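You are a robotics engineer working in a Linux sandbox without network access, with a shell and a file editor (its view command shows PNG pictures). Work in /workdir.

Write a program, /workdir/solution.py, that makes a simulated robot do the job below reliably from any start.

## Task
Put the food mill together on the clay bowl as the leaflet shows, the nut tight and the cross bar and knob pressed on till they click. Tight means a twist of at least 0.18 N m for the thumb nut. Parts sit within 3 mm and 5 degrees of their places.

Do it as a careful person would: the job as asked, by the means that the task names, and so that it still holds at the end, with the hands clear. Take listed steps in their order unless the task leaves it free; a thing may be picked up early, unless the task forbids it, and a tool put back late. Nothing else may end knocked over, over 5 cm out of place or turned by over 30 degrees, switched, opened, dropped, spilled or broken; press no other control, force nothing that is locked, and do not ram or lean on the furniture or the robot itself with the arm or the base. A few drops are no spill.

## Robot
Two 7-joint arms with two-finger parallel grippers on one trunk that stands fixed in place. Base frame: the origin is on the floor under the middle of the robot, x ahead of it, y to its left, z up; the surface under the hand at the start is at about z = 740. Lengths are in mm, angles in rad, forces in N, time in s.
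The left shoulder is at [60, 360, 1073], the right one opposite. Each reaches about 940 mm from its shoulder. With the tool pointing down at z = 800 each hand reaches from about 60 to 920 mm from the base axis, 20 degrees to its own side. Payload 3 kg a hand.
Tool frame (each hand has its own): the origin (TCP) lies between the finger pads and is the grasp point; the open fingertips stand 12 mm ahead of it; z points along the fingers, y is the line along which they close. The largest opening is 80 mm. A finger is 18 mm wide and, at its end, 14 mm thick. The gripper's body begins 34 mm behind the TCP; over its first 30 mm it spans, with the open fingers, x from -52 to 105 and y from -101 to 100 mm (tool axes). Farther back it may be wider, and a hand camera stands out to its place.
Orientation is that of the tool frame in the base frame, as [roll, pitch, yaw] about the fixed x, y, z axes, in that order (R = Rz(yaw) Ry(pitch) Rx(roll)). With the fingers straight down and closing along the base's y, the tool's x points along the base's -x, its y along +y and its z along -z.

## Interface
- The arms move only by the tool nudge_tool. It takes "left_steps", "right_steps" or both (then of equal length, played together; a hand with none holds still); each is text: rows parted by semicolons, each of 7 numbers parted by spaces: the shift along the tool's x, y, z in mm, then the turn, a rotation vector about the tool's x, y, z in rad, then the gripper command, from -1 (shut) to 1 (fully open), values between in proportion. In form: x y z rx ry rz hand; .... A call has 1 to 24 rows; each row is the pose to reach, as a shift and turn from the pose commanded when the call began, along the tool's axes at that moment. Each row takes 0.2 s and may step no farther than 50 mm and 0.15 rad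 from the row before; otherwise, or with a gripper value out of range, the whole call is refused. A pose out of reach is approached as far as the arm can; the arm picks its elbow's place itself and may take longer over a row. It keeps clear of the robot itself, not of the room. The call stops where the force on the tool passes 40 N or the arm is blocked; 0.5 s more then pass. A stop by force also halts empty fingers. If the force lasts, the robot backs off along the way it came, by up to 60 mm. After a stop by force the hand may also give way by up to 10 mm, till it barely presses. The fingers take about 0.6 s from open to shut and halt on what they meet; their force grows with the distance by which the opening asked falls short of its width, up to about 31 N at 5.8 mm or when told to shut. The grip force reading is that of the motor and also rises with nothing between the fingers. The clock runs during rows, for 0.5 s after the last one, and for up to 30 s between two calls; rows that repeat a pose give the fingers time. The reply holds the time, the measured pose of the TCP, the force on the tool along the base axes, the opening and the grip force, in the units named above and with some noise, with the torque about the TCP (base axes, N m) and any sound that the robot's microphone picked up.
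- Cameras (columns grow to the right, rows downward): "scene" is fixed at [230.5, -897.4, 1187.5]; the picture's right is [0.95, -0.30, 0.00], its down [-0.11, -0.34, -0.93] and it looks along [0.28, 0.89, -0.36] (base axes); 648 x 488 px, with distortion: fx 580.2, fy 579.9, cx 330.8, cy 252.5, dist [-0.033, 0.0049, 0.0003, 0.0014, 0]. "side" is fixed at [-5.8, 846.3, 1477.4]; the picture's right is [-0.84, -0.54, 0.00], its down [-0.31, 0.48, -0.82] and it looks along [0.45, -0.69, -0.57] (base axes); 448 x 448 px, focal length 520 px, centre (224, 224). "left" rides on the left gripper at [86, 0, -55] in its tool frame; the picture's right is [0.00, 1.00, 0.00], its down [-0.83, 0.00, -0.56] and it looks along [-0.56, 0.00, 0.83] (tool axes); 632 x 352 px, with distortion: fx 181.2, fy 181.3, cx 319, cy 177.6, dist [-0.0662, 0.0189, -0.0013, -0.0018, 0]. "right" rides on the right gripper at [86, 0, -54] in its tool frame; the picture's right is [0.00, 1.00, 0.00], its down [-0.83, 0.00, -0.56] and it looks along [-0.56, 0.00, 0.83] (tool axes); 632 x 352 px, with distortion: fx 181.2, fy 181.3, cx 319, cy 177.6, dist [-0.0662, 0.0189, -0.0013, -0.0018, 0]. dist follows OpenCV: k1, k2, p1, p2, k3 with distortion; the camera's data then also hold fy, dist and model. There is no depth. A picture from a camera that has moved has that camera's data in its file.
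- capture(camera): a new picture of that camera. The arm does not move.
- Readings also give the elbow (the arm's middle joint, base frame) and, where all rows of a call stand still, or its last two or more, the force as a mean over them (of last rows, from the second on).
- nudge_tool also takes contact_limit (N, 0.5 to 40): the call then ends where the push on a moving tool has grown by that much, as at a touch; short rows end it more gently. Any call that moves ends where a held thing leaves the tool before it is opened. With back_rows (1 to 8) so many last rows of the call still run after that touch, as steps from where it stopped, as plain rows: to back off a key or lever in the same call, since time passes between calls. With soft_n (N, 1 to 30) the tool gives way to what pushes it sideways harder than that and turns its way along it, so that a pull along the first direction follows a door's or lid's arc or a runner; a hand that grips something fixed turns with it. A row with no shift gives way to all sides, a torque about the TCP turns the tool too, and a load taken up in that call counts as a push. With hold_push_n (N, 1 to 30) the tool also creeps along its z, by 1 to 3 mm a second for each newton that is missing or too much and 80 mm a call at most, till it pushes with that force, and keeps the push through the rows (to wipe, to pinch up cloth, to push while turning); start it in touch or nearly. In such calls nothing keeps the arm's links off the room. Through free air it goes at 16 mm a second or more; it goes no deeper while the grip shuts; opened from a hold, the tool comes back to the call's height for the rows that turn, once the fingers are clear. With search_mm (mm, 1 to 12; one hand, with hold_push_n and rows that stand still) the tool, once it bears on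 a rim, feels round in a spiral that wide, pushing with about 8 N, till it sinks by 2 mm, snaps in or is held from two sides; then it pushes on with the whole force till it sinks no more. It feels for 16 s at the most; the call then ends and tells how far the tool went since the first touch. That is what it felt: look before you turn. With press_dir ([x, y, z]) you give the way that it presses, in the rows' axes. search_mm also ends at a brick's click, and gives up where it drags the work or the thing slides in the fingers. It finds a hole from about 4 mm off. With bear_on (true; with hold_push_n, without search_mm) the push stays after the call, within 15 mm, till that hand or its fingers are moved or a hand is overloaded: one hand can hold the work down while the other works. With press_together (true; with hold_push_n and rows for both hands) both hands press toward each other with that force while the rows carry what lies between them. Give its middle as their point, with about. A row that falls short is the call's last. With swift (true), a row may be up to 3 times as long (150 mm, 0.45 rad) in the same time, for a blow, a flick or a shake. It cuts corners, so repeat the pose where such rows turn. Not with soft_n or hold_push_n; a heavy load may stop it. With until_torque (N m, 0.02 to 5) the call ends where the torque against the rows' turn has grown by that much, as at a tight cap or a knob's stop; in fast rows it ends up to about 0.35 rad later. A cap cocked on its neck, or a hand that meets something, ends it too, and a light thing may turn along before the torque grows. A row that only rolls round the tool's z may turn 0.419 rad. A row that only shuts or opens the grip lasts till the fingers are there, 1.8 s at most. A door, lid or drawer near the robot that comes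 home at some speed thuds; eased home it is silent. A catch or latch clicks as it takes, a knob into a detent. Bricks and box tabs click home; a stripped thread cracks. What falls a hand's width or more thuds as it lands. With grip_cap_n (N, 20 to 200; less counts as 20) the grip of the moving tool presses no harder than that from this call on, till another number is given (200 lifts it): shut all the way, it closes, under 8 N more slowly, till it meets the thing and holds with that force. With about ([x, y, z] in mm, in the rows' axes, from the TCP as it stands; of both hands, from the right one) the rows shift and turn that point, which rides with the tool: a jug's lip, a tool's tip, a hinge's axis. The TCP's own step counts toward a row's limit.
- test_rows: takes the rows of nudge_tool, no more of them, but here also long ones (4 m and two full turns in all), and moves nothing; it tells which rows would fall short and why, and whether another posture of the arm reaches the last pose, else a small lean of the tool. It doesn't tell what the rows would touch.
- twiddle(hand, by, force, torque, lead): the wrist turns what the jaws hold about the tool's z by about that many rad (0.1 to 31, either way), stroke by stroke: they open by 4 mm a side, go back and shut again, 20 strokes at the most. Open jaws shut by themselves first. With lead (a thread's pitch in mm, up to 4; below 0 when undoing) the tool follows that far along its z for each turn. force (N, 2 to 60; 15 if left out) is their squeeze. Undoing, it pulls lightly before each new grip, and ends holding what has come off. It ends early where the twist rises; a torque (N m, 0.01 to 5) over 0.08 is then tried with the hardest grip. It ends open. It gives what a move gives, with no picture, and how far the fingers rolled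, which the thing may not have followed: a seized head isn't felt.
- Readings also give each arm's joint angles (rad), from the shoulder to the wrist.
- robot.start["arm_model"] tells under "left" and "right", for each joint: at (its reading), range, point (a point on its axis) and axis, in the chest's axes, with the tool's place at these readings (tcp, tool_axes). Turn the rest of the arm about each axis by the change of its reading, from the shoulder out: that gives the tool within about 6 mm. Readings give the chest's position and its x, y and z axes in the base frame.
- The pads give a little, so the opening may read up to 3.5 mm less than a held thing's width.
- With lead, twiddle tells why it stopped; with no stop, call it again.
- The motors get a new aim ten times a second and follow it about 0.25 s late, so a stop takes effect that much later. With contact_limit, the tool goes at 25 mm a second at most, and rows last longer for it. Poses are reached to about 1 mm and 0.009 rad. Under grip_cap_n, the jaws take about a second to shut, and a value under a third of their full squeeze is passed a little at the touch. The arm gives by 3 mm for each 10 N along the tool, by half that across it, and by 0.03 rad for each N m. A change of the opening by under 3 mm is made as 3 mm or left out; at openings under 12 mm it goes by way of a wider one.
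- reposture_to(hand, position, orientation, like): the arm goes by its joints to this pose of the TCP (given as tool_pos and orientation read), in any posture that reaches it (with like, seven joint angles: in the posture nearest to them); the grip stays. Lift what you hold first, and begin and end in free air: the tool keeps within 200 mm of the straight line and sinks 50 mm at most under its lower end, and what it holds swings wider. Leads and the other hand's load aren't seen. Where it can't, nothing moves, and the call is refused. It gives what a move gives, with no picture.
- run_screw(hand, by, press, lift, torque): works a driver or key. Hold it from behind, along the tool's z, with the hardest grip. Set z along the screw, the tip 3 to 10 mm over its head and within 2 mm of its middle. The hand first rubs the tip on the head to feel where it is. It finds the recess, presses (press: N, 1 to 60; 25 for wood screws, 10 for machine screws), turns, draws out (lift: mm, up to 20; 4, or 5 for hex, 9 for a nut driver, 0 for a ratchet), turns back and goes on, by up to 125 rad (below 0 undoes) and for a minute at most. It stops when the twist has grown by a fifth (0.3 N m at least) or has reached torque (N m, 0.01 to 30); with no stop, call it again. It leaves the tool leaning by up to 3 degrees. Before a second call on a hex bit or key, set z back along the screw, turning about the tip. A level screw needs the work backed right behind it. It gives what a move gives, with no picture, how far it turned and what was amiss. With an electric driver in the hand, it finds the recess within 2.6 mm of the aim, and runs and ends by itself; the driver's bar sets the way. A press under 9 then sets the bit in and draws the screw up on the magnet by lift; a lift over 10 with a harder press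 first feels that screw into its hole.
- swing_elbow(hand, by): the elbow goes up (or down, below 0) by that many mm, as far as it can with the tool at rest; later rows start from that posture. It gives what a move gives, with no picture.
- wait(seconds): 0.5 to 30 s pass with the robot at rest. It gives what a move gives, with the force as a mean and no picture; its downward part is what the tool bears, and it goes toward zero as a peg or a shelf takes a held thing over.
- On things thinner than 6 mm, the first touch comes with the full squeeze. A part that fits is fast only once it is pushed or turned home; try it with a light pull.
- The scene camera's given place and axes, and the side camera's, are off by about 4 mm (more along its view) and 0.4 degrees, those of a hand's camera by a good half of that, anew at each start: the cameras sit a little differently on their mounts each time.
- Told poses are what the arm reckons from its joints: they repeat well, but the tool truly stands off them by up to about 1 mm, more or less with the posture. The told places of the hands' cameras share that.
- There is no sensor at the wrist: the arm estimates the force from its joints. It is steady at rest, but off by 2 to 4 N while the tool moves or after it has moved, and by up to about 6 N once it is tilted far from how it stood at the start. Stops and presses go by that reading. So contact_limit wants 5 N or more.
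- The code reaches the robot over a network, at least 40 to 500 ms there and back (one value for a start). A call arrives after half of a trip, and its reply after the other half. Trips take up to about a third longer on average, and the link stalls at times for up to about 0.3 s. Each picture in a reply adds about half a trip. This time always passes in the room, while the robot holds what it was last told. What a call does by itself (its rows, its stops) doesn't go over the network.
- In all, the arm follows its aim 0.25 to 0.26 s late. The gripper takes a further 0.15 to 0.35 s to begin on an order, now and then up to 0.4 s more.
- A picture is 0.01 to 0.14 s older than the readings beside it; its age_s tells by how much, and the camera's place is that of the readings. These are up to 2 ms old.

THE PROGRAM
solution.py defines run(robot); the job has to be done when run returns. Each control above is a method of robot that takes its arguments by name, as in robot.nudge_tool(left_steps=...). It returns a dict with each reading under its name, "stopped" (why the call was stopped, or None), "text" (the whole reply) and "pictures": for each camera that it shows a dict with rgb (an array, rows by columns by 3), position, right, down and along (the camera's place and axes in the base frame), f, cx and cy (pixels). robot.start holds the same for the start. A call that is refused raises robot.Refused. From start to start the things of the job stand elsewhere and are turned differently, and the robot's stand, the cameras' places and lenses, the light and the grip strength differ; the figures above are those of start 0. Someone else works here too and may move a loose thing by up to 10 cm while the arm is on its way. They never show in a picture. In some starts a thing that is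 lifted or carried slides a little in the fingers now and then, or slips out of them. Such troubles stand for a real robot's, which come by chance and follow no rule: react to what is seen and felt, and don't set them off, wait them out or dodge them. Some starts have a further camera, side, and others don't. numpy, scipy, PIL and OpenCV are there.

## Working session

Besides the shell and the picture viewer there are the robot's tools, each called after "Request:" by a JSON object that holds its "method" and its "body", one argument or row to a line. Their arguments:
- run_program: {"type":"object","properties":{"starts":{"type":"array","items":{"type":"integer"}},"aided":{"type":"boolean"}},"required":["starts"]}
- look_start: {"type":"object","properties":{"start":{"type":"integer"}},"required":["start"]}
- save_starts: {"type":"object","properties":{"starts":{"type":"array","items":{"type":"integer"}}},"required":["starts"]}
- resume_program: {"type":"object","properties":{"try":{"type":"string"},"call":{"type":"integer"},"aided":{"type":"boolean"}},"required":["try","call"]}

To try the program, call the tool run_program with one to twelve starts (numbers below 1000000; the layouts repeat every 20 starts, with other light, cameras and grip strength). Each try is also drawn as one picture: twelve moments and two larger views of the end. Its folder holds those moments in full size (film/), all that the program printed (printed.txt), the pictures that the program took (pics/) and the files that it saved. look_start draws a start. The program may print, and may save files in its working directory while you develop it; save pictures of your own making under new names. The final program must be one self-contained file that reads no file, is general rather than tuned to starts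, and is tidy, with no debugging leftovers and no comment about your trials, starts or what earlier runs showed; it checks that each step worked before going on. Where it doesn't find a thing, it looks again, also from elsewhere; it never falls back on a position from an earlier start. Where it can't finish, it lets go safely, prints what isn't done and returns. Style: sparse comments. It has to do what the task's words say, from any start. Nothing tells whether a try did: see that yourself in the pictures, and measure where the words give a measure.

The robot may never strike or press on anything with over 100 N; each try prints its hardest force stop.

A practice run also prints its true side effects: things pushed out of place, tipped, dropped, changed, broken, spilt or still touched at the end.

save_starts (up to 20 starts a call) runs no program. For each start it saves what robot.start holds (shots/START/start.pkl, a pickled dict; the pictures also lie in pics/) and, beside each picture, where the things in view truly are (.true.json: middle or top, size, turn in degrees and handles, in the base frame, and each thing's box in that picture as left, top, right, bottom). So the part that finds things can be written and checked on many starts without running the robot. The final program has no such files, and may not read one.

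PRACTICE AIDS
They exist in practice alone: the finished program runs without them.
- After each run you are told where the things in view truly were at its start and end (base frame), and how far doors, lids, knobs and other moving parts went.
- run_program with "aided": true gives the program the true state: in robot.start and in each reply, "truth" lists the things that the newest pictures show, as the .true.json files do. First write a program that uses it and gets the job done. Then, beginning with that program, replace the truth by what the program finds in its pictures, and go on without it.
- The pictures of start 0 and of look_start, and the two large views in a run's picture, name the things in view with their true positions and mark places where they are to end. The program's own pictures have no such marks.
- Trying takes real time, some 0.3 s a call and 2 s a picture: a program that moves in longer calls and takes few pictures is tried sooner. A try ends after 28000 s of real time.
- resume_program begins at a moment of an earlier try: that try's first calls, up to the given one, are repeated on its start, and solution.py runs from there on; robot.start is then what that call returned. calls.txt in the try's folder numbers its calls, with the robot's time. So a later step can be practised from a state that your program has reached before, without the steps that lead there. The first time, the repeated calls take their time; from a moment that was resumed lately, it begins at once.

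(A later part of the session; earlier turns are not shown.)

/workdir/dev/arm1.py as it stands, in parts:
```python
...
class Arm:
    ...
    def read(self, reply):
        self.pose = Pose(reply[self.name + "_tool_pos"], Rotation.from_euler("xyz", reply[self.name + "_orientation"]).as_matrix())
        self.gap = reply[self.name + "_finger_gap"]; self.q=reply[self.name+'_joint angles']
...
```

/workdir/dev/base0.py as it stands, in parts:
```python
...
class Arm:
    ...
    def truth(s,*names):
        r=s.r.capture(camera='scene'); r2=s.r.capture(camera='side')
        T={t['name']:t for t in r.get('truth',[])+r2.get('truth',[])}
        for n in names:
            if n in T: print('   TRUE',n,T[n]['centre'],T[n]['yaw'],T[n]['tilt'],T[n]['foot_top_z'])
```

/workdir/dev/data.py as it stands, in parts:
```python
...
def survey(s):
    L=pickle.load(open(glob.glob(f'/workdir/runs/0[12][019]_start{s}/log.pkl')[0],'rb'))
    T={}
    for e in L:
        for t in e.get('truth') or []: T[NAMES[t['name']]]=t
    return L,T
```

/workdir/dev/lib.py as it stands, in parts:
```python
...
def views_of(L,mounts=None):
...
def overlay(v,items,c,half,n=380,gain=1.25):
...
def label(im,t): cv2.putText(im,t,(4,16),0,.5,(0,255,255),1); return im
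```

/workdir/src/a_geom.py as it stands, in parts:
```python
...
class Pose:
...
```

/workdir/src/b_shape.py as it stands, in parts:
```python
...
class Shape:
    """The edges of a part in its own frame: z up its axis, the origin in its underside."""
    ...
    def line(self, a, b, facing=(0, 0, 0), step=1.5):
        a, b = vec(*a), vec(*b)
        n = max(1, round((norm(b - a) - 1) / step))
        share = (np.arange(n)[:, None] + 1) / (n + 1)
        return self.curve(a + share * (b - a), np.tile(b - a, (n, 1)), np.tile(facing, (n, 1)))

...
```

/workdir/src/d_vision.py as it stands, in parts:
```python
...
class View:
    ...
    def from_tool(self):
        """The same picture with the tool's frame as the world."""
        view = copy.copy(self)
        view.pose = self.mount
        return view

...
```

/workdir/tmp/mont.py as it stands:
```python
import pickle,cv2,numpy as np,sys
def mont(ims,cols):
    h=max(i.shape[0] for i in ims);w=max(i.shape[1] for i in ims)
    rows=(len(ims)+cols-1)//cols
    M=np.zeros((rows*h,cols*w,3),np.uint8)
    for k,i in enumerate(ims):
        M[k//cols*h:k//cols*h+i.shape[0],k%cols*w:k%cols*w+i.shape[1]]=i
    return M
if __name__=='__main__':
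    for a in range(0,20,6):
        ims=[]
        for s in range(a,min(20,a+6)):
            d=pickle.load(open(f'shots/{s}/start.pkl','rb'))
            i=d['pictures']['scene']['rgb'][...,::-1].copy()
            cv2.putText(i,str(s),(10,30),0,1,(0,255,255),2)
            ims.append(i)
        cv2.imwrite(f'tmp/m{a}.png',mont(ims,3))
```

```bash
cd /workdir && cat src/d_vision.py dev/lib.py dev/data.py dev/arm1.py
```

```text
# ---------------------------------------------------------------- pictures

MOUNT = Pose([85.65, 0, -54.55], Rotation.from_euler("xyz", [-34.22, 0, 90], degrees=True).as_matrix())
TINTS = {"table": (0, 0), "steel": (0.31, -0.02), "green": (0.09, 0.36), "brass": (1.05, 0.22),
         "wood": (0.85, 0.07), "clay": (1.3, -0.12)}


def chroma(rgb):
    red, green, blue = np.moveaxis(np.log(cv2.GaussianBlur(rgb.astype(np.float32), (0, 0), 0.7) + 6), 2, 0)
    return np.dstack([red - blue, green - (red + blue) / 2])


def camera_pose(picture):
    axes = np.array([picture["right"], picture["down"], picture["along"]]).T
    return Pose(picture["position"], Rotation.from_matrix(axes).as_matrix())


def sample(image, uv, how=cv2.INTER_LINEAR):
    return cv2.remap(image, np.asarray(uv, np.float32), None, how)


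class View:
    """One picture of a hand camera."""

    def __init__(self, picture, tool, mount, gap, table_tint):
        self.rgb, self.tool, self.mount, self.gap = picture["rgb"].astype(np.float32), tool, mount, gap
        self.pose = tool @ mount
        self.focal = vec(picture["f"], picture.get("fy", picture["f"]))
        self.centre = vec(picture["cx"], picture["cy"])
        self.dist = picture.get("dist", np.zeros(5))
        smooth = cv2.GaussianBlur(self.rgb, (0, 0), 0.7)
        self.slopes = cv2.Scharr(smooth, -1, 1, 0) / 32, cv2.Scharr(smooth, -1, 0, 1) / 32
        tint = chroma(self.rgb) - table_tint
        misfit = np.dstack([((tint - t) ** 2 * (1, 6)).sum(2) for t in TINTS.values()]).astype(np.float32)
        likeness = np.exp((misfit.min(2, keepdims=True) - misfit) / 0.04)
        self.colours = likeness / likeness.sum(2, keepdims=True)
        self.clear = self.past_the_hand()

    def past_the_hand(self):
        clear = np.ones(self.rgb.shape[:2], np.uint8)
        clear[:3] = clear[:, :3] = clear[:, -3:] = 0
        clear[round(self.pixels(self.mount.inv([30, 0, -33]))[1]):] = 0
        for side in (-1, 1):
            for joint in (((0, 15, 12), (0, 17, -7)), ((7, 17, -7), (13, 27, -22)), ((11, 27, -22), (11, 27, -40))):
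                corners = [(x, side * (self.gap / 2 + y), z) for x in (-10, 10) for *ys, z in joint for y in ys]
                cv2.fillConvexPoly(clear, cv2.convexHull(np.int32(self.pixels(self.mount.inv(corners)).round())), 0)
        return cv2.erode(clear, np.ones((3, 3))).astype(np.float32)

    def from_tool(self):
        """The same picture with the tool's frame as the world."""
        view = copy.copy(self)
        view.pose = self.mount
        return view

    def pixels(self, points):
        depth = np.maximum(points[..., 2], 1)
        x, y = np.clip(points[..., 0] / depth, -3, 3), np.clip(points[..., 1] / depth, -3, 3)
        k1, k2, p1, p2 = self.dist[:4]
        r2 = x * x + y * y
        swell = 1 + k1 * r2 + k2 * r2 * r2
        bent = x * swell + 2 * p1 * x * y + p2 * (r2 + 2 * x * x), y * swell + p1 * (r2 + 2 * y * y) + 2 * p2 * x * y
        return self.centre + self.focal * np.stack(bent, -1)

    def project(self, points):
        return self.pixels(self.pose.inv(points))

    def sees(self, points):
        return sample(self.clear, self.project(points)[None])[0] > 0.9

    def share(self, colour, points):
        return sample(self.colours, self.project(points)[None])[0][:, list(TINTS).index(colour)]

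    def find_edges(self, uv, normals, reach):
        """For each pixel, the way along its normal to the best edge nearby, and that edge's strength."""
        steps = np.arange(-reach - 0.5, reach + 0.51, 0.5)
        gx, gy = (sample(g, uv[:, None] + steps[:, None] * normals[:, None], cv2.INTER_CUBIC) for g in self.slopes)
        nx, ny = normals.T[:, :, None, None]
        across = np.linalg.norm(gx * nx + gy * ny, axis=2)
        clean = np.maximum(across - 1.5 * np.linalg.norm(gx * ny - gy * nx, axis=2), 0)
        peak = (across[:, 1:-1] >= across[:, :-2]) & (across[:, 1:-1] > across[:, 2:])
        merit = peak * np.sqrt(clean[:, 1:-1]) * np.exp(-(steps[1:-1] / reach) ** 2)
        row, best = np.arange(len(uv)), merit.argmax(1) + 1
        before, at, after = (across[row, best + k] for k in (-1, 0, 1))
        offset = steps[best] + np.clip(0.25 * (before - after) / np.minimum(before - 2 * at + after, -1e-6), -1, 1)
        return offset, np.clip((clean[row, best] - 1.5) / 5, 0, 1) * (merit.max(1) > 0)


def matches(shape, pose, view, others, reach):
    """Pairs the shape's edges with the picture's: offsets, strengths and their change with the pose."""
    points, tangents, shown = shape.edges(pose.inv(view.pose.p))
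    points, tangents = pose(points[shown]), tangents[shown] @ pose.R.T
    shown = view.sees(points) if len(points) else np.zeros(0, bool)
    for other, where in others:
        shown &= ~other.hides(where.inv(points), where.inv(view.pose.p))
    if shown.sum() < 4:
        return np.zeros(0), np.zeros(0), np.zeros((0, 6))
    points, tangents = points[shown], tangents[shown]
    uv = view.project(points)
    slope = np.stack([view.project(points + 0.01 * axis) - uv for axis in np.eye(3)], -1) / 0.01
    along = unit(np.einsum("nij,nj->ni", slope, tangents))
    normals = np.c_[along[:, 1], -along[:, 0]]
    change = np.einsum("ni,nij->nj", normals, slope)
    return *view.find_edges(uv, normals, reach), np.c_[change, np.cross(points - pose.p, change)]


def fit(shape, guess, views, slack, others=(), reaches=(6, 4, 3, 2, 2, 1.5)):
    """Moves the shape onto the pictures' edges, held to the guess by the slack in x, y, z and the three turns.

    Returns the pose and the share of the shape's edges that the pictures bear out.
    """
    pose, hold = guess, np.diag(1 / np.maximum(slack, 1e-4) ** 2)
    for reach in reaches:
        offset, strength, change = map(np.concatenate, zip(*(matches(shape, pose, v, others, reach) for v in views)))
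        if len(offset) < 12:
            return guess, 0.0
        away = np.r_[pose.p - guess.p, rotvec(pose.R @ guess.R.T)]
        step = np.zeros(6)
        for _ in range(3):
            weight = 0.7 * strength / (1 + ((offset - change @ step) / (reach / 4)) ** 2)
            step = np.linalg.solve(change.T @ (change * weight[:, None]) + hold,
                                   change.T @ (offset * weight) - hold @ away)
        pose = pose.moved(step[:3], step[3:])
    return pose, float(np.mean(np.sqrt(strength) * np.exp(-((offset - change @ step) / 0.8) ** 2)))


class Chart:
    """What several views show of a patch of the table, in level layers."""

    CELL, RIM = 2.0, 130

    def __init__(self, views, low, high):
        self.views, self.low, self.layers = views, vec(*low), {}
        self.size = tuple(8 * np.ceil((vec(*high) - self.low) / self.CELL / 8).astype(int))

    def places(self, cells):
        return self.low + self.CELL * np.asarray(cells, float)

    def layer(self, z):
        """The share of each colour, then the strength of edges as cosine and sine of twice their direction."""
        z = 4 * round(z / 4)
        if z not in self.layers:
            coarse = self.places(np.moveaxis(np.mgrid[:self.size[0]:8, :self.size[1]:8], 0, 2) + 3.5)
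            points = np.dstack([coarse, np.full(coarse.shape[:2], z)])
            total, weights = 0, 1e-3
            for view in self.views:
                ray = view.pose.p - points
                nearness = (ray[..., 2] / np.linalg.norm(ray, axis=2)) ** 4
                grid = cv2.resize(np.dstack([view.project(points), nearness]).astype(np.float32), self.size[::-1])
                uv = np.ascontiguousarray(grid[..., :2])
                weight = (grid[..., 2] * sample(view.clear, uv))[..., None]
                gx, gy = (cv2.Sobel(sample(view.rgb, uv), -1, *d, scale=1 / 8) for d in ((0, 1), (1, 0)))
                xx, yy, xy = (cv2.transform(g, np.ones((1, 3))) for g in (gx * gx, gy * gy, gx * gy))
                edges = np.dstack([yy - xx, -2 * xy]) / (xx + yy + 40)[..., None]
                total = total + weight * np.dstack([sample(view.colours, uv), edges])
                weights = weights + weight
            self.layers[z] = np.moveaxis(cv2.GaussianBlur(total / weights, (0, 0), 0.6), 2, 0).astype(np.float16)
        return self.layers[z]

    def cover(self, points, margin):
        """The cells that lie within the margin of the points' outline."""
        cells = np.int32(((points[:, :2] - self.low) / self.CELL).round())[:, ::-1]
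        hull = cv2.convexHull(np.ascontiguousarray(cells))
        mask = cv2.fillConvexPoly(np.zeros(self.size, np.uint8), hull, 1)
        return cv2.polylines(mask, [hull], True, 1, max(1, round(2 * margin / self.CELL))) > 0

    def search(self, kind, rest, allowed, count=3):
        """The likeliest poses of a thing that lies as in the rest pose, turned and shifted on the level."""
        padded = functools.cache(lambda z, channel: np.pad(self.layer(z)[channel].astype(np.float32), self.RIM))
        colour = list(TINTS).index(kind.colour)
        best, best_yaw = np.full(self.size, -1, np.float32), np.zeros(self.size, np.float32)
        for yaw in kind.yaws(rest):
            pose = upright((0, 0, 0), yaw) @ rest
            points, tangents = pose(kind.rims[0]), kind.rims[1] @ pose.R.T
            twice = 2 * np.arctan2(tangents[:, 1], tangents[:, 0])
            terms = [(points, -2, np.cos(twice) / len(points)), (points, -1, np.sin(twice) / len(points)),
                     (pose(kind.spots), colour, np.full(len(kind.spots), 0.6 / len(kind.spots))),
                     (pose(kind.halo), colour, np.full(len(kind.halo), -0.6 / len(kind.halo)))]
            score = np.zeros(self.size, np.float32)
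            for where, channel, weights in terms:
                for (x, y, z), weight in zip(where, weights):
                    i, j = self.RIM + round(x / self.CELL), self.RIM + round(y / self.CELL)
                    shifted = padded(4 * round(z / 4), channel)[i:i + self.size[0], j:j + self.size[1]]
                    cv2.scaleAdd(shifted, weight, score, score)
            best_yaw[score > best] = yaw
            best = np.maximum(best, score)
        best[~allowed] = -1
        peaks = np.argwhere((best == ndimage.maximum_filter(best, 9)) & (best > 0.1))
        peaks = sorted(map(tuple, peaks), key=lambda cell: -best[cell])[:count]
        return [(float(best[c]), upright((*self.places(c), 0), best_yaw[c]) @ rest) for c in peaks]
import sys,pickle,glob,time
sys.path[:0]=['/workdir/dev','/workdir/tmp']
from data import *
from mont import mont
for f in sorted(glob.glob('/workdir/src/*.py')): exec(compile(open(f).read(),f,'exec'))
np.set_printoptions(precision=2,suppress=True,linewidth=200)
def tint_of(pics):
    t=np.vstack([chroma(p['rgb'])[:222:3,::3].reshape(-1,2) for p in pics]); return np.median(t[t[:,0]<np.percentile(t[:,0],15)+.05],0)
def views_of(L,mounts=None):
    out=[]
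    for cam in ('left','right'):
        E=[e for e in L if e['cam']==cam and 'p' in e]
        if not E: continue
        tint=tint_of([e['pic'] for e in E])
        bias=np.median([(camera_pose(e['pic'])@MOUNT.inv).p-e['p'] for e in E],0)
        for e in E:
            v=View(e['pic'],(camera_pose(e['pic'])@MOUNT.inv).moved(-bias),mounts[cam] if mounts else MOUNT,e['gap'],tint); v.cam=cam; v.tag=e['tag']; out.append(v)
    return out
def overlay(v,items,c,half,n=380,gain=1.25):
    u,w=v.project(np.array(c,float)); h=half*181/max(v.pose.inv(c)[2],20); s=n/2/h
    im=cv2.warpAffine(np.ascontiguousarray(v.rgb[...,::-1]),np.array([[-1/s,0,u+h],[0,-1/s,w+h]]),(n,n),flags=cv2.INTER_CUBIC|cv2.WARP_INVERSE_MAP)
    im=np.clip(im*gain,0,255).astype(np.uint8)
    for sh,pose in items:
        P,T,ok=sh.edges(pose.inv(v.pose.p)); P=pose(P[ok])
        if len(P): P=P[v.sees(P)]
        for a,b in v.project(P): cv2.circle(im,(int(round((u+h-a)*s)),int(round((w+h-b)*s))),1,(0,0,255),-1)
    return im
def label(im,t): cv2.putText(im,t,(4,16),0,.5,(0,255,255),1); return im
import pickle,glob,numpy as np
NAMES={'clay bowl':'bowl','mill hopper':'hopper','sieve disc':'sieve','mill paddle':'paddle','mill spring':'spring','cross bar':'bar','crank arm':'crank','thumb nut':'nut','crank knob':'knob','instruction leaflet':'leaflet','wide drying board':'board'}
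def survey(s):
    L=pickle.load(open(glob.glob(f'/workdir/runs/0[12][019]_start{s}/log.pkl')[0],'rb'))
    T={}
    for e in L:
        for t in e.get('truth') or []: T[NAMES[t['name']]]=t
    return L,T

DOWN = np.diag([-1.0, 1, -1])
class Arm:
    def __init__(self, robot, name):
        self.robot, self.name = robot, name
        self.side = 1 if name == "left" else -1
        self.shoulder = vec(60, 360 * self.side, 1073)
        self.read(robot.start)
        self.opening = 80
    def read(self, reply):
        self.pose = Pose(reply[self.name + "_tool_pos"], Rotation.from_euler("xyz", reply[self.name + "_orientation"]).as_matrix())
        self.gap = reply[self.name + "_finger_gap"]; self.q=reply[self.name+'_joint angles']
    def polar(self, pose):
        out = pose.p - self.shoulder
        yaw = Pose(R=pose.R @ DOWN).yaw
        mid = -0.785 * self.side
        swing = rotvec(turn(-yaw * UP) @ pose.R @ DOWN)
        return vec(norm(out[:2]), heading(out), out[2], mid + wrap(yaw - heading(out) - mid), *swing)
    def unpolar(self, v):
        return Pose(self.shoulder + v[0] * level(v[1]) + v[2] * UP, turn((v[1] + v[3]) * UP) @ turn(v[4:]) @ DOWN)
    def path(self, a, b):
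        va, vb = self.polar(a), self.polar(b)
        for n in itertools.count(1):
            poses = [self.unpolar(va + (vb - va) * k / n) for k in range(n + 1)]
            if all(d < 48 and r < .145 for d, r in map(Pose.apart, poses, poses[1:])): return poses[1:]
    def rows(self, poses):
        steps = [self.pose.inv @ p for p in poses]
        return "; ".join(" ".join(f"{v:.4f}" for v in (*s.p, *rotvec(s.R), self.opening / 40 - 1)) for s in steps)
    def go(self, goal):
        for _ in range(4):
            poses = self.path(self.pose, goal)
            r = self.robot.nudge_tool(**{self.name + "_steps": self.rows(poses[:20])}); self.read(r)
            if len(poses) <= 20: break
        d, a = self.pose.apart(goal)
        if d>5: print(self.name, r['time_s'], np.round(self.pose.p), 'off %.1f %.3f' % (d, a), self.q, r['stopped'] or '')
def run(robot):
    import pickle
    log = []
    arms = [Arm(robot, 'left'), Arm(robot, 'right')]
    def snap(a, tag):
        r = robot.capture(camera=a.name)
        log.append(dict(tag=tag, cam=a.name, pic=r['pictures'][a.name], p=a.pose.p, R=a.pose.R, gap=a.gap, truth=r.get('truth')))
    for a in arms:
        if a.name in robot.start['pictures']: log.append(dict(tag='start', cam=a.name, pic=robot.start['pictures'][a.name], p=a.pose.p, R=a.pose.R, gap=a.gap, truth=robot.start.get('truth')))
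    for c in ('scene','side'):
        if c in robot.start['pictures']: log.append(dict(tag='start', cam=c, pic=robot.start['pictures'][c]))
    park = lambda a: hand_pose((400, 480 * a.side, 1075), 0, -.17)
    arms[1].go(park(arms[1]))
    for a in arms:
        for k,(x, y, yaw) in enumerate(((380, 110, 0), (680, 130, 0), (760, 430, 0), (600, 470, -1.2))):
            a.opening = 30 if k==1 else 80
            a.go(hand_pose((x, y * a.side, 1075), yaw * a.side, -.17)); snap(a, 'survey')
        a.go(park(a)); snap(a, 'survey')
    pickle.dump(log, open('log.pkl', 'wb'))
```

```bash
cd /workdir && cat dev/dims.py; ls dev tmp runs src
```

```text
import sys,pickle
exec(open('/workdir/src/a_geom.py').read()); exec(open('/workdir/src/b_shape.py').read())
src=open('/workdir/dev/vis0.py').read(); exec(src[src.index('np.set_print'):src.index('def ring')]); exec(src[src.index('def rect_top'):])
from scipy.optimize import least_squares
def hopper(ro=86.8,ri=82.6,zr=69.5,rl=48,zl=3,ex=103,ey=11.4,px=95,pr=3.5,pz=81,hw=12,h0=-99,h1=-190,hz=66):
    s=Shape().ring(ro,zr,span=(.16,np.pi-.16)).ring(ro,zr,span=(np.pi+.16,2*np.pi-.16)).ring(ri,zr).ring(rl,zl)
    for k in (-1,1):
        s.line((k*87,ey,zr),(k*ex,ey,zr)).line((k*87,-ey,zr),(k*ex,-ey,zr)).line((k*ex,-ey,zr),(k*ex,ey,zr))
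        s.lathe([(pr,70),(pr,79)],(k*px,0))
        s.line((k*hw,-108,hz),(k*hw,-180,hz),step=3)
    s.wells.append((82.6,86.8,69.5)); return s
def sieve(r=54,z=2.5,pr=6,pz=19,tr=4,tz=21): return Shape().ring(r,z).lathe([(pr,3),(pr,18)]).ring(pr,pz).ring(tr,tz)
def nut(r=12.7,h=3.15): return Shape().ring(r,15).ring(h,15).lathe([(r,0),(r,15)]).ring(r,0)
def bar(L=104,w=12,hx=95,hr=3.9,cr=6.6): return Shape().plate(box(-L,L,-w,w),0,8,3).ring(hr,8,(hx,0)).ring(hr,8,(-hx,0)).ring(cr,8)
def crank(t=8,sq=4.6,px=70,pr=4,w0=10.6,w1=8,e0=-11,e1=79,pz=24,tr=2.5):
    s=Shape().outline(box(-sq,sq,-sq,sq),t).lathe([(pr,8),(pr,24)],(px,0)).ring(pr,pz,(px,0)).ring(tr,26,(px,0))
    for k in (-1,1): s.line((-5,k*w0,t),(73,k*w1,t)).line((-5,k*w0,0),(73,k*w1,0),(0,k,0))
    return s.line((e0,-5,t),(e0,5,t)).line((e1,-3,t),(e1,3,t))
def paddle(hr=13,hz=26,sr=6,sz=74,sq=4.2,qz=81,tr=3,br=50,a0=0.,a1=1.9,z0=3,z1=20,tz=92,tt=2.3):
    s=Shape().lathe([(hr,12),(hr,26)]).ring(hr,hz).lathe([(sr,26),(sr,74)]).ring(sr,sz).outline(box(-sq,sq,-sq,sq),qz).lathe([(tr,81),(tr,91)]).ring(tt,tz)
    for k in (0,np.pi):
        s.ring(br,z0,span=(k+a0,k+a1),rise=z1-z0)
        for a,z in ((a0,z0),(a1,z1)): s.line(level(a+k)*15+z*UP,level(a+k)*49+z*UP)
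    return s
def knob(r0=12,r1=16,za=18.5,zb=24.5,zc=32,r2=14.8,r3=12.3): return Shape().lathe([(r0,0),(r0,za),(r1,zb),(r1,zc),(r2,36),(r3,38)],step=2).ring(r0,0).ring(r1,zb).ring(r1,zc).ring(r2,36).ring(r3,38)
class Obj:
    def __init__(s,f,pose,views,free,dims):
        import inspect
        s.f=f;s.pose=pose;s.views=views;s.free=free;s.dims=dims
        s.d={k:p.default for k,p in inspect.signature(f).parameters.items()}
def solve(objs,cams,reaches,prior=(2,.004),log=True):
    for reach in reaches:
        n0=6*len(cams); N=n0+sum(len(o.free)+len(o.dims) for o in objs.values()); H=np.zeros((N,N)); g=np.zeros(N); i0=n0; allr=[]
        for o in objs.values():
            sh=o.f(**o.d); alts=[o.f(**{**o.d,k:o.d[k]+1e-4}) for k in o.dims]; rs=[]
            for v in o.views:
                eye=o.pose.inv(v.pose.p); P,T,ok=sh.edges(eye)
                W=o.pose(P); uv=v.project(W); t=unit(v.project(o.pose(P+T*.1))-uv); n=np.c_[t[:,1],-t[:,0]]
                h,w_=v.rgb.shape[:2]
                ok&=(uv[:,0]>6)&(uv[:,0]<w_-6)&(uv[:,1]>6)&((uv[:,1]<222)|((uv[:,1]<300)&(abs(uv[:,0]-319)<55)))
                if ok.sum()<5: continue
                off,w=v.search(uv[ok],n[ok],reach); w=w/(1+(off/(reach/4))**2)
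                d=lambda u,e:((u-uv)*n).sum(1)[ok]/e
                J=np.zeros((ok.sum(),N)); ci=list(cams.values()).index(v.cam); Q=v.pose.inv(W)
                for k in range(3):
                    e=np.eye(3)[k]
                    J[:,6*ci+k]=d(v.px(Q-e*1e-3),1e-3); J[:,6*ci+3+k]=d(v.px(Q-np.cross(e,Q)*1e-5),1e-5)
                for j,k in enumerate(o.free):
                    e=np.eye(3)[k%3]; J[:,i0+j]=d(v.project(W+(e if k<3 else np.cross(e,W-o.pose.p))*1e-5),1e-5)
                for j,a in enumerate(alts):
                    P2=a.edges(eye)[0]
                    if len(P2)==len(P): J[:,i0+len(o.free)+j]=d(v.project(o.pose(P2)),1e-4)
                H+=J.T@(J*w[:,None]); g+=J.T@(off*w); rs+=list(off[w>.1])
            o.rms=np.median(np.abs(rs)) if rs else 9
            i0+=len(o.free)+len(o.dims)
        H+=np.eye(N)*.3
        for ci,c in enumerate(cams.values()):
            x=np.r_[c.fix.p,rotvec(c.fix.R)]; Wt=np.repeat(1/np.square(prior),3)*3
            H[6*ci:6*ci+6,6*ci:6*ci+6]+=np.diag(Wt); g[6*ci:6*ci+6]-=Wt*x
        x=np.linalg.solve(H,g); i0=n0
        for ci,c in enumerate(cams.values()): c.fix=c.fix@Pose(x[6*ci:6*ci+3],turn(x[6*ci+3:6*ci+6]))
        for o in objs.values():
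            e=np.zeros(6); e[o.free]=x[i0:i0+len(o.free)]; o.pose=o.pose.moved(e[:3],e[3:]); i0+=len(o.free)
            for k in o.dims: o.d[k]+=x[i0]; i0+=1
    if log:
        for n,c in cams.items(): print(n,c.fix.p,rotvec(c.fix.R)*1000)
        for n,o in objs.items(): print(n,o.pose.p,round(np.degrees(o.pose.yaw),2),'res %.2f'%o.rms,{k:round(float(o.d[k]),2) for k in o.dims})
def overlay(v,sh,pose,half,s,c=(0,0,0)):
    u,w=v.project(pose(c)); n=int(2*half*s)
    M=np.array([[-1/s,0,u+half],[0,-1/s,w+half]])
    im=cv2.warpAffine(np.ascontiguousarray(v.rgb[...,::-1]),M,(n,n),flags=cv2.INTER_CUBIC|cv2.WARP_INVERSE_MAP)
    im=np.clip(im*1.25,0,255).astype(np.uint8)
    P,T,ok=sh.edges(pose.inv(v.pose.p))
    for a,b in v.project(pose(P[ok])): cv2.circle(im,(int(round((u+half-a)*s)),int(round((w+half-b)*s))),1,(0,0,255),-1)
    return im
dev:
arm1.py
base0.py
data.py
dims.py
e1.py
e10.py
e11.py
e12.py
e2.py
e3.py
e4.py
e5.py
e6.py
e7.py
e8.py
e9.py
lib.py
vis0.py

runs:
002_start9
003_start0
004_start0
005_start11
006_start11
007_start11
008_start11
009_start11
010_start11
011_start11
012_start11
013_start11
014_start11
015_start11
016_start11
017_start11
018_start11
019_start20
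019_start21
019_start22
019_start23
019_start24
019_start25
020_start26
020_start27
020_start28
020_start29
020_start30
020_start31
020_start32
020_start33
020_start34
020_start35
020_start36
020_start37
021_start38
021_start39

src:
a_geom.py
b_shape.py
d_vision.py

tmp:
a.png
a.py
b.py
cal.py
cal2.py
col.py
fing.py
fix11.pkl
m0.png
m12.png
m18.png
m6.png
mont.py
ortho.py
s1.py
show.py
sp.py
truth.pkl
v.py
```

```bash
cd /workdir && cat dev/base0.py | head -120; cat tmp/b.py; cat tmp/mont.py; cat tmp/fing.py; cat tmp/cal2.py
```

```text
import numpy as np, cv2, pickle, math
from scipy.spatial.transform import Rotation as Rot
np.set_printoptions(precision=2, suppress=True, linewidth=200)
DOWN = np.array([[-1.,0,0],[0,1,0],[0,0,-1]])
def Rz(a): return Rot.from_rotvec([0,0,a]).as_matrix()
def Ry(a): return Rot.from_rotvec([0,a,0]).as_matrix()
def Rx(a): return Rot.from_rotvec([a,0,0]).as_matrix()
def down(yaw, pitch=0, roll=0): return Rz(yaw) @ Ry(-pitch) @ Rx(roll) @ DOWN
def lv(a): return np.array([np.cos(a),np.sin(a),0])
UP=np.array([0,0,1.])
def G(w): return w/40-1
rad=np.radians
def extra(r): return [l[:330] for l in r['text'].split('\n') if not l.startswith(('left_','right_','chest','time_s','left joints','right joints'))]
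class Arm:
    def __init__(s, robot, name, log):
        s.r=robot; s.n=name; s.log=log; s.take(robot.start if name+"_tool_pos" in robot.start else robot.wait(seconds=.5)); s.cp, s.cR = s.p.copy(), s.R.copy(); s.g=s.gap/40-1
    def take(s, r):
        n=s.n; s.last=r
        s.p=np.array(r[n+'_tool_pos'],float); s.R=Rot.from_euler('xyz', r[n+'_orientation']).as_matrix()
        s.F=np.array(r[n+'_force']); s.T=np.array(r[n+'_ft_torque']); s.gap=r[n+'_finger_gap']; s.q=np.array(r[n+'_joint angles'])
    def rows(s, poses):
        out=[]
        for p,R,g in poses:
            d=s.cR.T@(p-s.cp); w=Rot.from_matrix(s.cR.T@R).as_rotvec()
            out.append(' '.join('%.4f'%v for v in (*d,*w,g)))
        return '; '.join(out)
    def go(s, p=None, R=None, g=None, step=45, turn=0.14, hold=0, verbose=True, **kw):
        p=s.cp if p is None else np.array(p,float); R=s.cR if R is None else R; g=s.g if g is None else g
        w=Rot.from_matrix(s.cR.T@R).as_rotvec()
        n=max(1,int(np.ceil(max(np.linalg.norm(p-s.cp)/step, np.linalg.norm(w)/turn))))
        poses=[(s.cp+(p-s.cp)*k/n, s.cR@Rot.from_rotvec(w*k/n).as_matrix(), g) for k in range(1,n+1)]
        poses+=[poses[-1]]*hold
        s.g=g
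        while poses:
            part,poses=poses[:24],poses[24:]
            r=s.r.nudge_tool(**{s.n+'_steps':s.rows(part)}, **kw)
            s.take(r); s.cp,s.cR=part[-1][0].copy(),part[-1][1].copy()
            if verbose: print(s.n,'t',r['time_s'],'at',s.p,'err',s.p-s.cp,'rerr',Rot.from_matrix(s.R@s.cR.T).as_rotvec()*1000,'F',s.F,'T',s.T,'gap',s.gap,'gf',r[s.n+'_grasp_force'],extra(r))
            if r['stopped'] or 'hold_push_n' in kw or 'soft_n' in kw or np.linalg.norm(s.p-s.cp)>4 or Rot.from_matrix(s.R@s.cR.T).magnitude()>0.03:
                if not verbose: print('SHORT',s.p-s.cp,r['stopped'],extra(r))
                s.cp,s.cR=s.p.copy(),s.R.copy(); break
        return r
    def snap(s, tag, cam=None):
        r=s.r.capture(camera=cam or s.n)
        pic=r['pictures'][cam or s.n]
        s.log.append(dict(tag=tag,cam=cam or s.n,pic=pic,p=s.p.copy(),R=s.R.copy(),gap=s.gap,q=s.q,truth=r.get('truth')))
        return pic
    def cam_to(s, target, dist, R):
        # camera looks at target from dist
        along=R@np.array([-0.5616,0,0.8274]); return np.array(target,float)-along*dist-R@np.array([86,0,-55.])

    def q_(s,*a,**k): return s.go(*a,verbose=False,**k)
    def trim(s,p):
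        p=np.array(p,float)
        s.q_(p,step=15,hold=1)
        for i in range(2):
            e=p-s.p
            if np.linalg.norm(e)<0.25: break
            s.q_(s.cp+e,hold=1)
    def show(s,r,tag=''):
        s.take(r); print(tag,s.n,'t',r['time_s'],s.p,'yaw %.1f'%np.degrees(np.arctan2(-s.R[1,0],-s.R[0,0])),'F',s.F,'T',s.T,'gap',s.gap,r['stopped'],extra(r))
    def sync(s): s.cp,s.cR=s.p.copy(),s.R.copy()
    def truth(s,*names):
        r=s.r.capture(camera='scene'); r2=s.r.capture(camera='side')
        T={t['name']:t for t in r.get('truth',[])+r2.get('truth',[])}
        for n in names:
            if n in T: print('   TRUE',n,T[n]['centre'],T[n]['yaw'],T[n]['tilt'],T[n]['foot_top_z'])
exec(open('dev/lib.py').read())
ims=[]
for s in (31,27,38):
    L,T=survey(s); V=views_of(L); t=T['board']; pose=upright((*t['centre'][:2],740),np.radians(t['yaw']))
    a,b=np.meshgrid(np.arange(-150,150,.5),np.arange(90,-90,-.5)); P=pose(np.dstack([a,b,a*0+15]))
    v=min(V,key=lambda v:norm((v.pose.p-pose.p)[:2]+[60,0]))
    im=np.clip(sample(v.rgb,v.project(P),cv2.INTER_CUBIC)[...,::-1],0,255).astype(np.uint8).copy()
    for x in range(-140,141,20): cv2.line(im,(2*x+300,0),(2*x+300,10),(0,0,255)); cv2.putText(im,str(x),(2*x+288,22),0,.3,(0,255,255))
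    for y in range(-80,81,20): cv2.line(im,(0,180-2*y),(10,180-2*y),(0,0,255)); cv2.putText(im,str(y),(12,184-2*y),0,.3,(0,255,255))
    ims.append(im)
for s in (31,27,38):
    L,T=survey(s); V=views_of(L); t=T['leaflet']; pose=upright((*t['centre'][:2],740),np.radians(t['yaw']))
    sh=Shape(); c=[(-210,-96.5,0),(210,-96.5,0),(210,96.5,265),(-210,96.5,265)]
    for a,b in zip(c,c[1:]+c[:1]): sh.line(a,b,step=8)
    v=V[3 if s!=27 else 10]
    ims.append(cv2.resize(overlay(v,[(sh,pose)],pose([0,0,100]),420,600,1)[120:480],(600,360)))
v=V[2]; ims.append(cv2.resize(np.uint8(v.rgb[::-1,::-1,::-1]*(.4+.6*v.clear[::-1,::-1,None])),(600,360)))
v=V[3]; ims.append(cv2.resize(np.uint8(v.colours@np.array([[200,100,0],[200,200,200],[0,200,0],[0,255,255],[0,130,200],[0,0,200]]))[::-1,::-1],(600,360)))
v=V[9]; ims.append(cv2.resize(np.uint8(v.colours@np.array([[200,100,0],[200,200,200],[0,200,0],[0,255,255],[0,130,200],[0,0,200]]))[::-1,::-1],(600,360)))
cv2.imwrite('tmp/a.png',mont(ims,3))
import pickle,cv2,numpy as np,sys
def mont(ims,cols):
    h=max(i.shape[0] for i in ims);w=max(i.shape[1] for i in ims)
    rows=(len(ims)+cols-1)//cols
    M=np.zeros((rows*h,cols*w,3),np.uint8)
    for k,i in enumerate(ims):
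        M[k//cols*h:k//cols*h+i.shape[0],k%cols*w:k%cols*w+i.shape[1]]=i
    return M
if __name__=='__main__':
    for a in range(0,20,6):
        ims=[]
        for s in range(a,min(20,a+6)):
            d=pickle.load(open(f'shots/{s}/start.pkl','rb'))
            i=d['pictures']['scene']['rgb'][...,::-1].copy()
            cv2.putText(i,str(s),(10,30),0,1,(0,255,255),2)
            ims.append(i)
        cv2.imwrite(f'tmp/m{a}.png',mont(ims,3))
import pickle,cv2,numpy as np
ims=[]
for s,h in ((0,'left'),(0,'right'),(3,'left'),(11,'right')):
    d=pickle.load(open(f'shots/{s}/start.pkl','rb')); im=d['pictures'][h]['rgb'][...,::-1]
    ims.append(cv2.resize(np.ascontiguousarray(im[205:352,190:450][::-1,::-1]),None,fx=3.6,fy=3.6,interpolation=cv2.INTER_CUBIC))
cv2.imwrite('tmp/a.png',np.vstack([np.hstack(ims[:2]),np.hstack(ims[2:])]))
import json
for s in range(20):
    T={}
    import glob
    for f in glob.glob(f'shots/{s}/pics/*.true.json'):
        j=json.load(open(f)); j=j if isinstance(j,list) else j.get('things',j)
        for t in j: T[t['name']]=t
    d=pickle.load(open(f'shots/{s}/start.pkl','rb'))
    out=f"{s:2d} L{np.round(d['left_tool_pos']).astype(int)} R{np.round(d['right_tool_pos']).astype(int)} "
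    for n in ('clay bowl','mill hopper','sieve disc','mill paddle','mill spring','cross bar','crank arm','thumb nut','crank knob','instruction leaflet'):
        if n in T:
            c=T[n]['centre']; out+=f"{n.split()[-1][:3]}({c[0]:.0f},{c[1]:.0f}) "
    print(out)
exec(open('tmp/cal.py').read().split("O={")[0])
F=pickle.load(open('tmp/fix11.pkl','rb'))
for n,c in cams.items(): c.fix=Pose(*F[n])
def wall(ra=59,rb=83,lx=103,lz=30,lw=6):
    s=Shape().lathe([(ra,10),(rb,64)],solid=False)
    return s
def legs(lx=101,lz=30,lw=6.5,tx=105,tz=16,a=.524):
    s=Shape()
    for b in (np.pi/2,-a,np.pi+a):
        u=level(b);w=level(b+np.pi/2)
        for k in (-1,1):
            s.line(u*75+k*w*lw+lz*UP,u*96+k*w*lw+lz*UP)
        s.line(u*lx+w*5+lz*UP,u*lx-w*5+lz*UP).line(u*tx+w*5+tz*UP,u*tx-w*5+tz*UP)
    s.lathe([(59,10),(83,64),(86,69)]); s.bands=s.bands[:0]
    return s
def bowl(r=95,z=78.5,ri=89,zi=79,sa=92.5,sz=67,sb=91,sz2=62):
    return Shape().ring(r,z).ring(ri,zi)
def spring(r=9.7,ri=7.5,z=34,zb=1): return Shape().ring(r,z).ring(ri,z).lathe([(r,1),(r,34)]).ring(r,zb)
H=upright([647.64,377.71,740],r(144.46))
O={'wall':Obj(wall,H,vs('mill hopper')[14:],[],['ra','rb']),'legs':Obj(legs,H,vs('mill hopper')[14:],[],['lx','lz','lw','tx','tz','a']),
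'bowl':Obj(bowl,upright([509.5,86.5,740]),vs('clay bowl'),[0,1],['r','z','ri','zi']),
'spring':Obj(spring,upright([456,-378,740]),vs('mill spring'),[0,1],['r','ri','z','zb']),
'hop':Obj(hopper,H,vs('mill hopper'),[],[]),'bar':Obj(bar,upright([436.65,-152.03,755],r(-87.15)),vs('cross bar'),[],[]),
'crank':Obj(crank,upright([269.61,-51.99,740],r(-86.64)),vs('crank arm'),[],[])}
O['hop'].d.update({'ro': 86.51, 'ri': 82.4, 'zr': 69.38, 'rl': 47.94, 'zl': 2.68, 'ex': 103.25,'hw':10})
O['crank'].d.update({'t': 7.48, 'sq': 4.81, 'px': 67.81, 'pr': 3.96, 'w0': 10.62, 'w1': 7.9, 'e0': -10.93, 'e1': 78.13, 'pz': 24.55, 'tr': 2.53})
solve(O,cams,[6,5,4,4,3,3,2,2,2])
ims=[]
for n,idx,half,c in (('legs',[0,2],130,(0,0,40)),('bowl',[2,5],150,(0,0,60))):
    o=O[n]
    for i in idx: ims.append(overlay(o.views[i],o.f(**o.d),o.pose,half,230/half,c))
cv2.imwrite('tmp/a.png',mont(ims,4))
```

View /workdir/start0/pics/000_scene.png

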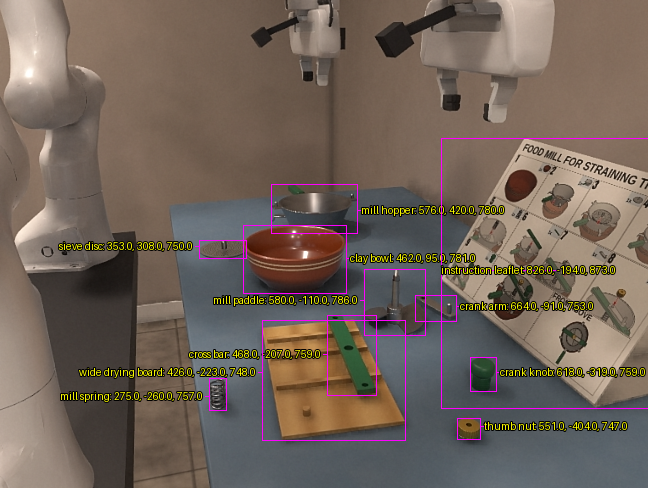

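```bash
cd /workdir && python3 -c "
import pickle,numpy as np
T=pickle.load(open('tmp/truth.pkl','rb'))
print(type(T)); 
t=T[0] 
for k in t: print(k, t[k] if isinstance(t,dict) else '')
"; cat runs/018_start11/printed.txt | tail -30
```

```text
<class 'dict'>
bowl {'name': 'clay bowl', 'centre': [462.0, 95.0, 781.0], 'size': [190.0, 190.0, 81.0], 'yaw': -90.0, 'tilt': 0, 'foot_top_z': [740.0, 821.0]}
hopper {'name': 'mill hopper', 'centre': [576.0, 420.0, 780.0], 'size': [208.0, 295.0, 81.0], 'yaw': -176.0, 'tilt': 0, 'foot_top_z': [740.0, 821.0]}
sieve {'name': 'sieve disc', 'centre': [353.0, 308.0, 750.0], 'size': [108.0, 108.0, 21.0], 'yaw': -17.0, 'tilt': 0, 'foot_top_z': [740.0, 761.0]}
paddle {'name': 'mill paddle', 'centre': [580.0, -110.0, 786.0], 'size': [100.0, 100.0, 92.0], 'yaw': -90.0, 'tilt': 0, 'foot_top_z': [740.0, 832.0]}
spring {'name': 'mill spring', 'centre': [275.0, -259.0, 757.0], 'size': [20.0, 19.0, 35.0], 'yaw': 86.0, 'tilt': 0, 'foot_top_z': [740.0, 775.0]}
crank {'name': 'crank arm', 'centre': [664.0, -91.0, 753.0], 'size': [90.0, 21.0, 26.0], 'yaw': -77.0, 'tilt': 0, 'foot_top_z': [740.0, 766.0]}
bar {'name': 'cross bar', 'centre': [468.0, -207.0, 759.0], 'size': [208.0, 24.0, 8.0], 'yaw': -96.0, 'tilt': 0, 'foot_top_z': [755.0, 763.0]}
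nut {'name': 'thumb nut', 'centre': [551.0, -404.0, 747.0], 'size': [26.0, 26.0, 15.0], 'yaw': 120.0, 'tilt': 0, 'foot_top_z': [740.0, 755.0]}
knob {'name': 'crank knob', 'centre': [618.0, -319.0, 759.0], 'size': [32.0, 32.0, 38.0], 'yaw': -21.0, 'tilt': 0, 'foot_top_z': [740.0, 778.0]}
leaflet {'name': 'instruction leaflet', 'centre': [826.0, -193.0, 873.0], 'size': [420.0, 193.0, 265.0], 'yaw': -90.0, 'tilt': 0, 'foot_top_z': [740.0, 1005.0]}
board {'name': 'wide drying board', 'centre': [426.0, -223.0, 748.0], 'size': [270.0, 150.0, 17.0], 'yaw': -96.0, 'tilt': 0, 'foot_top_z': [740.0, 757.0]}
-8 583.3 yaw -126.9 T [-0.18 -0.08 -0.14] F [-0.5  1.9  0.4] gap 23.6 18.9 RF [0.6, 1.3, 1.8] [-0.02, 0.07, -0.14] [508.8, 14.6, 894.7] []
     [('hopper', -89.0), ('paddle', -97.0), ('nk arm', -89.0), ('mb nut', -58.0)]
-12 585.2 yaw -123.2 T [-0.2  -0.04 -0.24] F [-1.8  1.8  0.8] gap 23.6 19.2 RF [3.4, 1.5, 1.6] [0.02, 0.09, -0.17] [509.7, 14.3, 894.7] []
     [('hopper', -89.0), ('paddle', -94.0), ('nk arm', -87.0), ('mb nut', -56.0)]
-16 587.2 yaw -119.2 T [-0.05 -0.06 -0.3 ] F [-2.7  3.3  0.9] gap 23.6 19.2 RF [3.7, 1.2, 1.2] [0.02, 0.09, -0.18] [509.7, 14.1, 894.7] []
     [('hopper', -89.0), ('paddle', -95.0), ('nk arm', -87.0), ('mb nut', -52.0)]
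-20 589.2 yaw -115.4 T [-0.14  0.05 -0.38] F [-3.   3.1  0.6] gap 23.6 19.4 RF [3.9, 1.2, 1.0] [-0.02, 0.1, -0.18] [509.8, 14.0, 894.7] []
     [('hopper', -89.0), ('paddle', -94.0), ('nk arm', -87.0), ('mb nut', -49.0)]
-30 591.3 yaw -105.3 T [-0.25 -0.06 -0.14] F [-1.5  2.7  0. ] gap 23.6 18.9 RF [3.1, 1.2, 1.8] [-0.02, 0.1, -0.17] [509.7, 14.0, 894.7] []
     [('hopper', -89.0), ('paddle', -94.0), ('nk arm', -87.0), ('mb nut', -38.0)]
open 593.6 yaw -104.7 T [-0.26 -0.02  0.05] F [ 0.3  2.  -0.2] gap 32.8 0.1 RF [0.7, 1.5, 2.2] [0.04, 0.13, -0.05] [508.7, 14.6, 894.8] []
     [('hopper', -89.0), ('paddle', -96.0), ('nk arm', -88.0), ('mb nut', -39.0)]
grip 597.6 yaw -45.2 T [-0.16 -0.08 -0.2 ] F [-0.8  1.  -0.1] gap 25.2 20.2 RF [1.2, 1.3, 2.3] [-0.01, 0.11, -0.14] [509.1, 14.4, 894.8] []
45 599.9 yaw -89.6 T [-0.36 -0.01  0.04] F [3.  3.3 0.2] gap 24.4 21.3 RF [-2.9, 0.5, 2.3] [-0.1, 0.06, -0.08] [507.4, 14.8, 894.5] []
     [('hopper', -89.0), ('paddle', -103.0), ('nk arm', -95.0), ('mb nut', -61.0)]
90 603.1 yaw -134.5 T [-0.23 -0.13  0.12] F [1.8 1.6 0.1] gap 23.6 20.0 RF [-1.4, 0.8, 2.1] [-0.16, 0.04, -0.04] [508.3, 14.4, 894.4] []
     [('hopper', -89.0), ('paddle', -101.0), ('nk arm', -93.0), ('mb nut', -66.0)]
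open 605.7 yaw -135.0 T [-0.2   0.05 -0.06] F [0.1 1.7 0.1] gap 32.8 0.1 RF [0.7, 0.9, 3.0] [-0.05, 0.06, -0.03] [508.7, 14.4, 894.6] []
grip 609.4 yaw -44.7 T [-0.14  0.09  0.09] F [2.1 1.3 0.2] gap 23.6 19.0 RF [-0.6, 1.5, 3.0] [-0.22, 0.05, 0.01] [508.2, 14.6, 894.6] []
45 612.1 yaw -89.7 T [-0.1  -0.02 -0.22] F [ 0.6  1.3 -0.5] gap 24.4 18.8 RF [0.8, 1.4, 2.6] [-0.21, 0.03, -0.05] [508.6, 14.5, 894.7] []
     [('hopper', -90.0), ('paddle', -100.0), ('nk arm', -93.0), ('mb nut', -74.0)]
90 615.3 yaw -135.0 T [-0.19  0.02 -0.24] F [-0.7  1.3  0.3] gap 23.8 17.3 RF [2.1, 0.8, 2.4] [-0.11, 0.15, -0.01] [509.2, 14.6, 894.8] []
     [('hopper', -90.0), ('paddle', -96.0), ('nk arm', -88.0), ('mb nut', -70.0)]
open 617.6 yaw -135.0 T [-0.19  0.02 -0.17] F [0.1 1.6 0.3] gap 32.8 0.1 RF [0.9, 0.9, 2.4] [-0.1, 0.16, 0.01] [508.8, 14.7, 894.8] []
grip 621.2 yaw -44.8 T [-0.13  0.03  0.03] F [-0.1  1.1 -0.1] gap 23.8 20.0 RF [1.5, 0.6, 2.6] [-0.06, 0.08, -0.1] [509.1, 14.6, 894.8] []
45 623.5 yaw -89.7 T [-0.21  0.02  0.01] F [1.9 2.2 0.8] gap 24.8 19.2 RF [0.3, 0.7, 3.0] [-0.17, -0.07, -0.14] [508.8, 14.7, 894.8] []
     [('hopper', -90.0), ('paddle', -101.0), ('nk arm', -93.0), ('mb nut', -79.0)]
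90 626.7 yaw -134.8 T [-0.16  0.13 -0.05] F [ 1.2  0.7 -0.2] gap 24.8 16.8 RF [0.8, 0.5, 2.6] [-0.18, -0.02, -0.13] [509.0, 14.6, 894.8] []
     [('hopper', -90.0), ('paddle', -100.0), ('nk arm', -93.0), ('mb nut', -78.0)]
open 629.3 yaw -134.8 T [-0.13  0.11 -0.03] F [ 0.8  0.8 -0.3] gap 32.8 0.1 RF [0.8, 0.5, 2.6] [-0.19, -0.01, -0.14] [508.9, 14.6, 894.8] []
```

```bash
cd /workdir && cat > tmp/a.py <<'E'
exec(open('dev/lib.py').read())
ims=[]
for s,k in ((31,1),(31,2),(24,8),(27,2)):
    L,T=survey(s); V=views_of(L); v=V[k].from_tool()
    sh=Shape()
    for side in (-1,1):
        y0,y1=side*v.gap/2,side*(v.gap/2+14)
        for z in (-7,12): sh.line((9,y0,z),(9,y1,z)).line((9,y0,z),(-9,y0,z))
        for y in (y0,y1): sh.line((9,y,-7),(9,y,12))
    v.clear=np.ones_like(v.clear)
    c=(0,0,0) if v.gap<50 else (0,40,0)
    ims.append(label(overlay(v,[],c,42,480,1.6),str(v.gap)))
    ims.append(label(overlay(v,[(sh,Pose())],c,42,480,1.6),str(v.gap)))
cv2.imwrite('tmp/a.png',mont(ims,4))
E
python3 tmp/a.py
```

```text
(no output)
```

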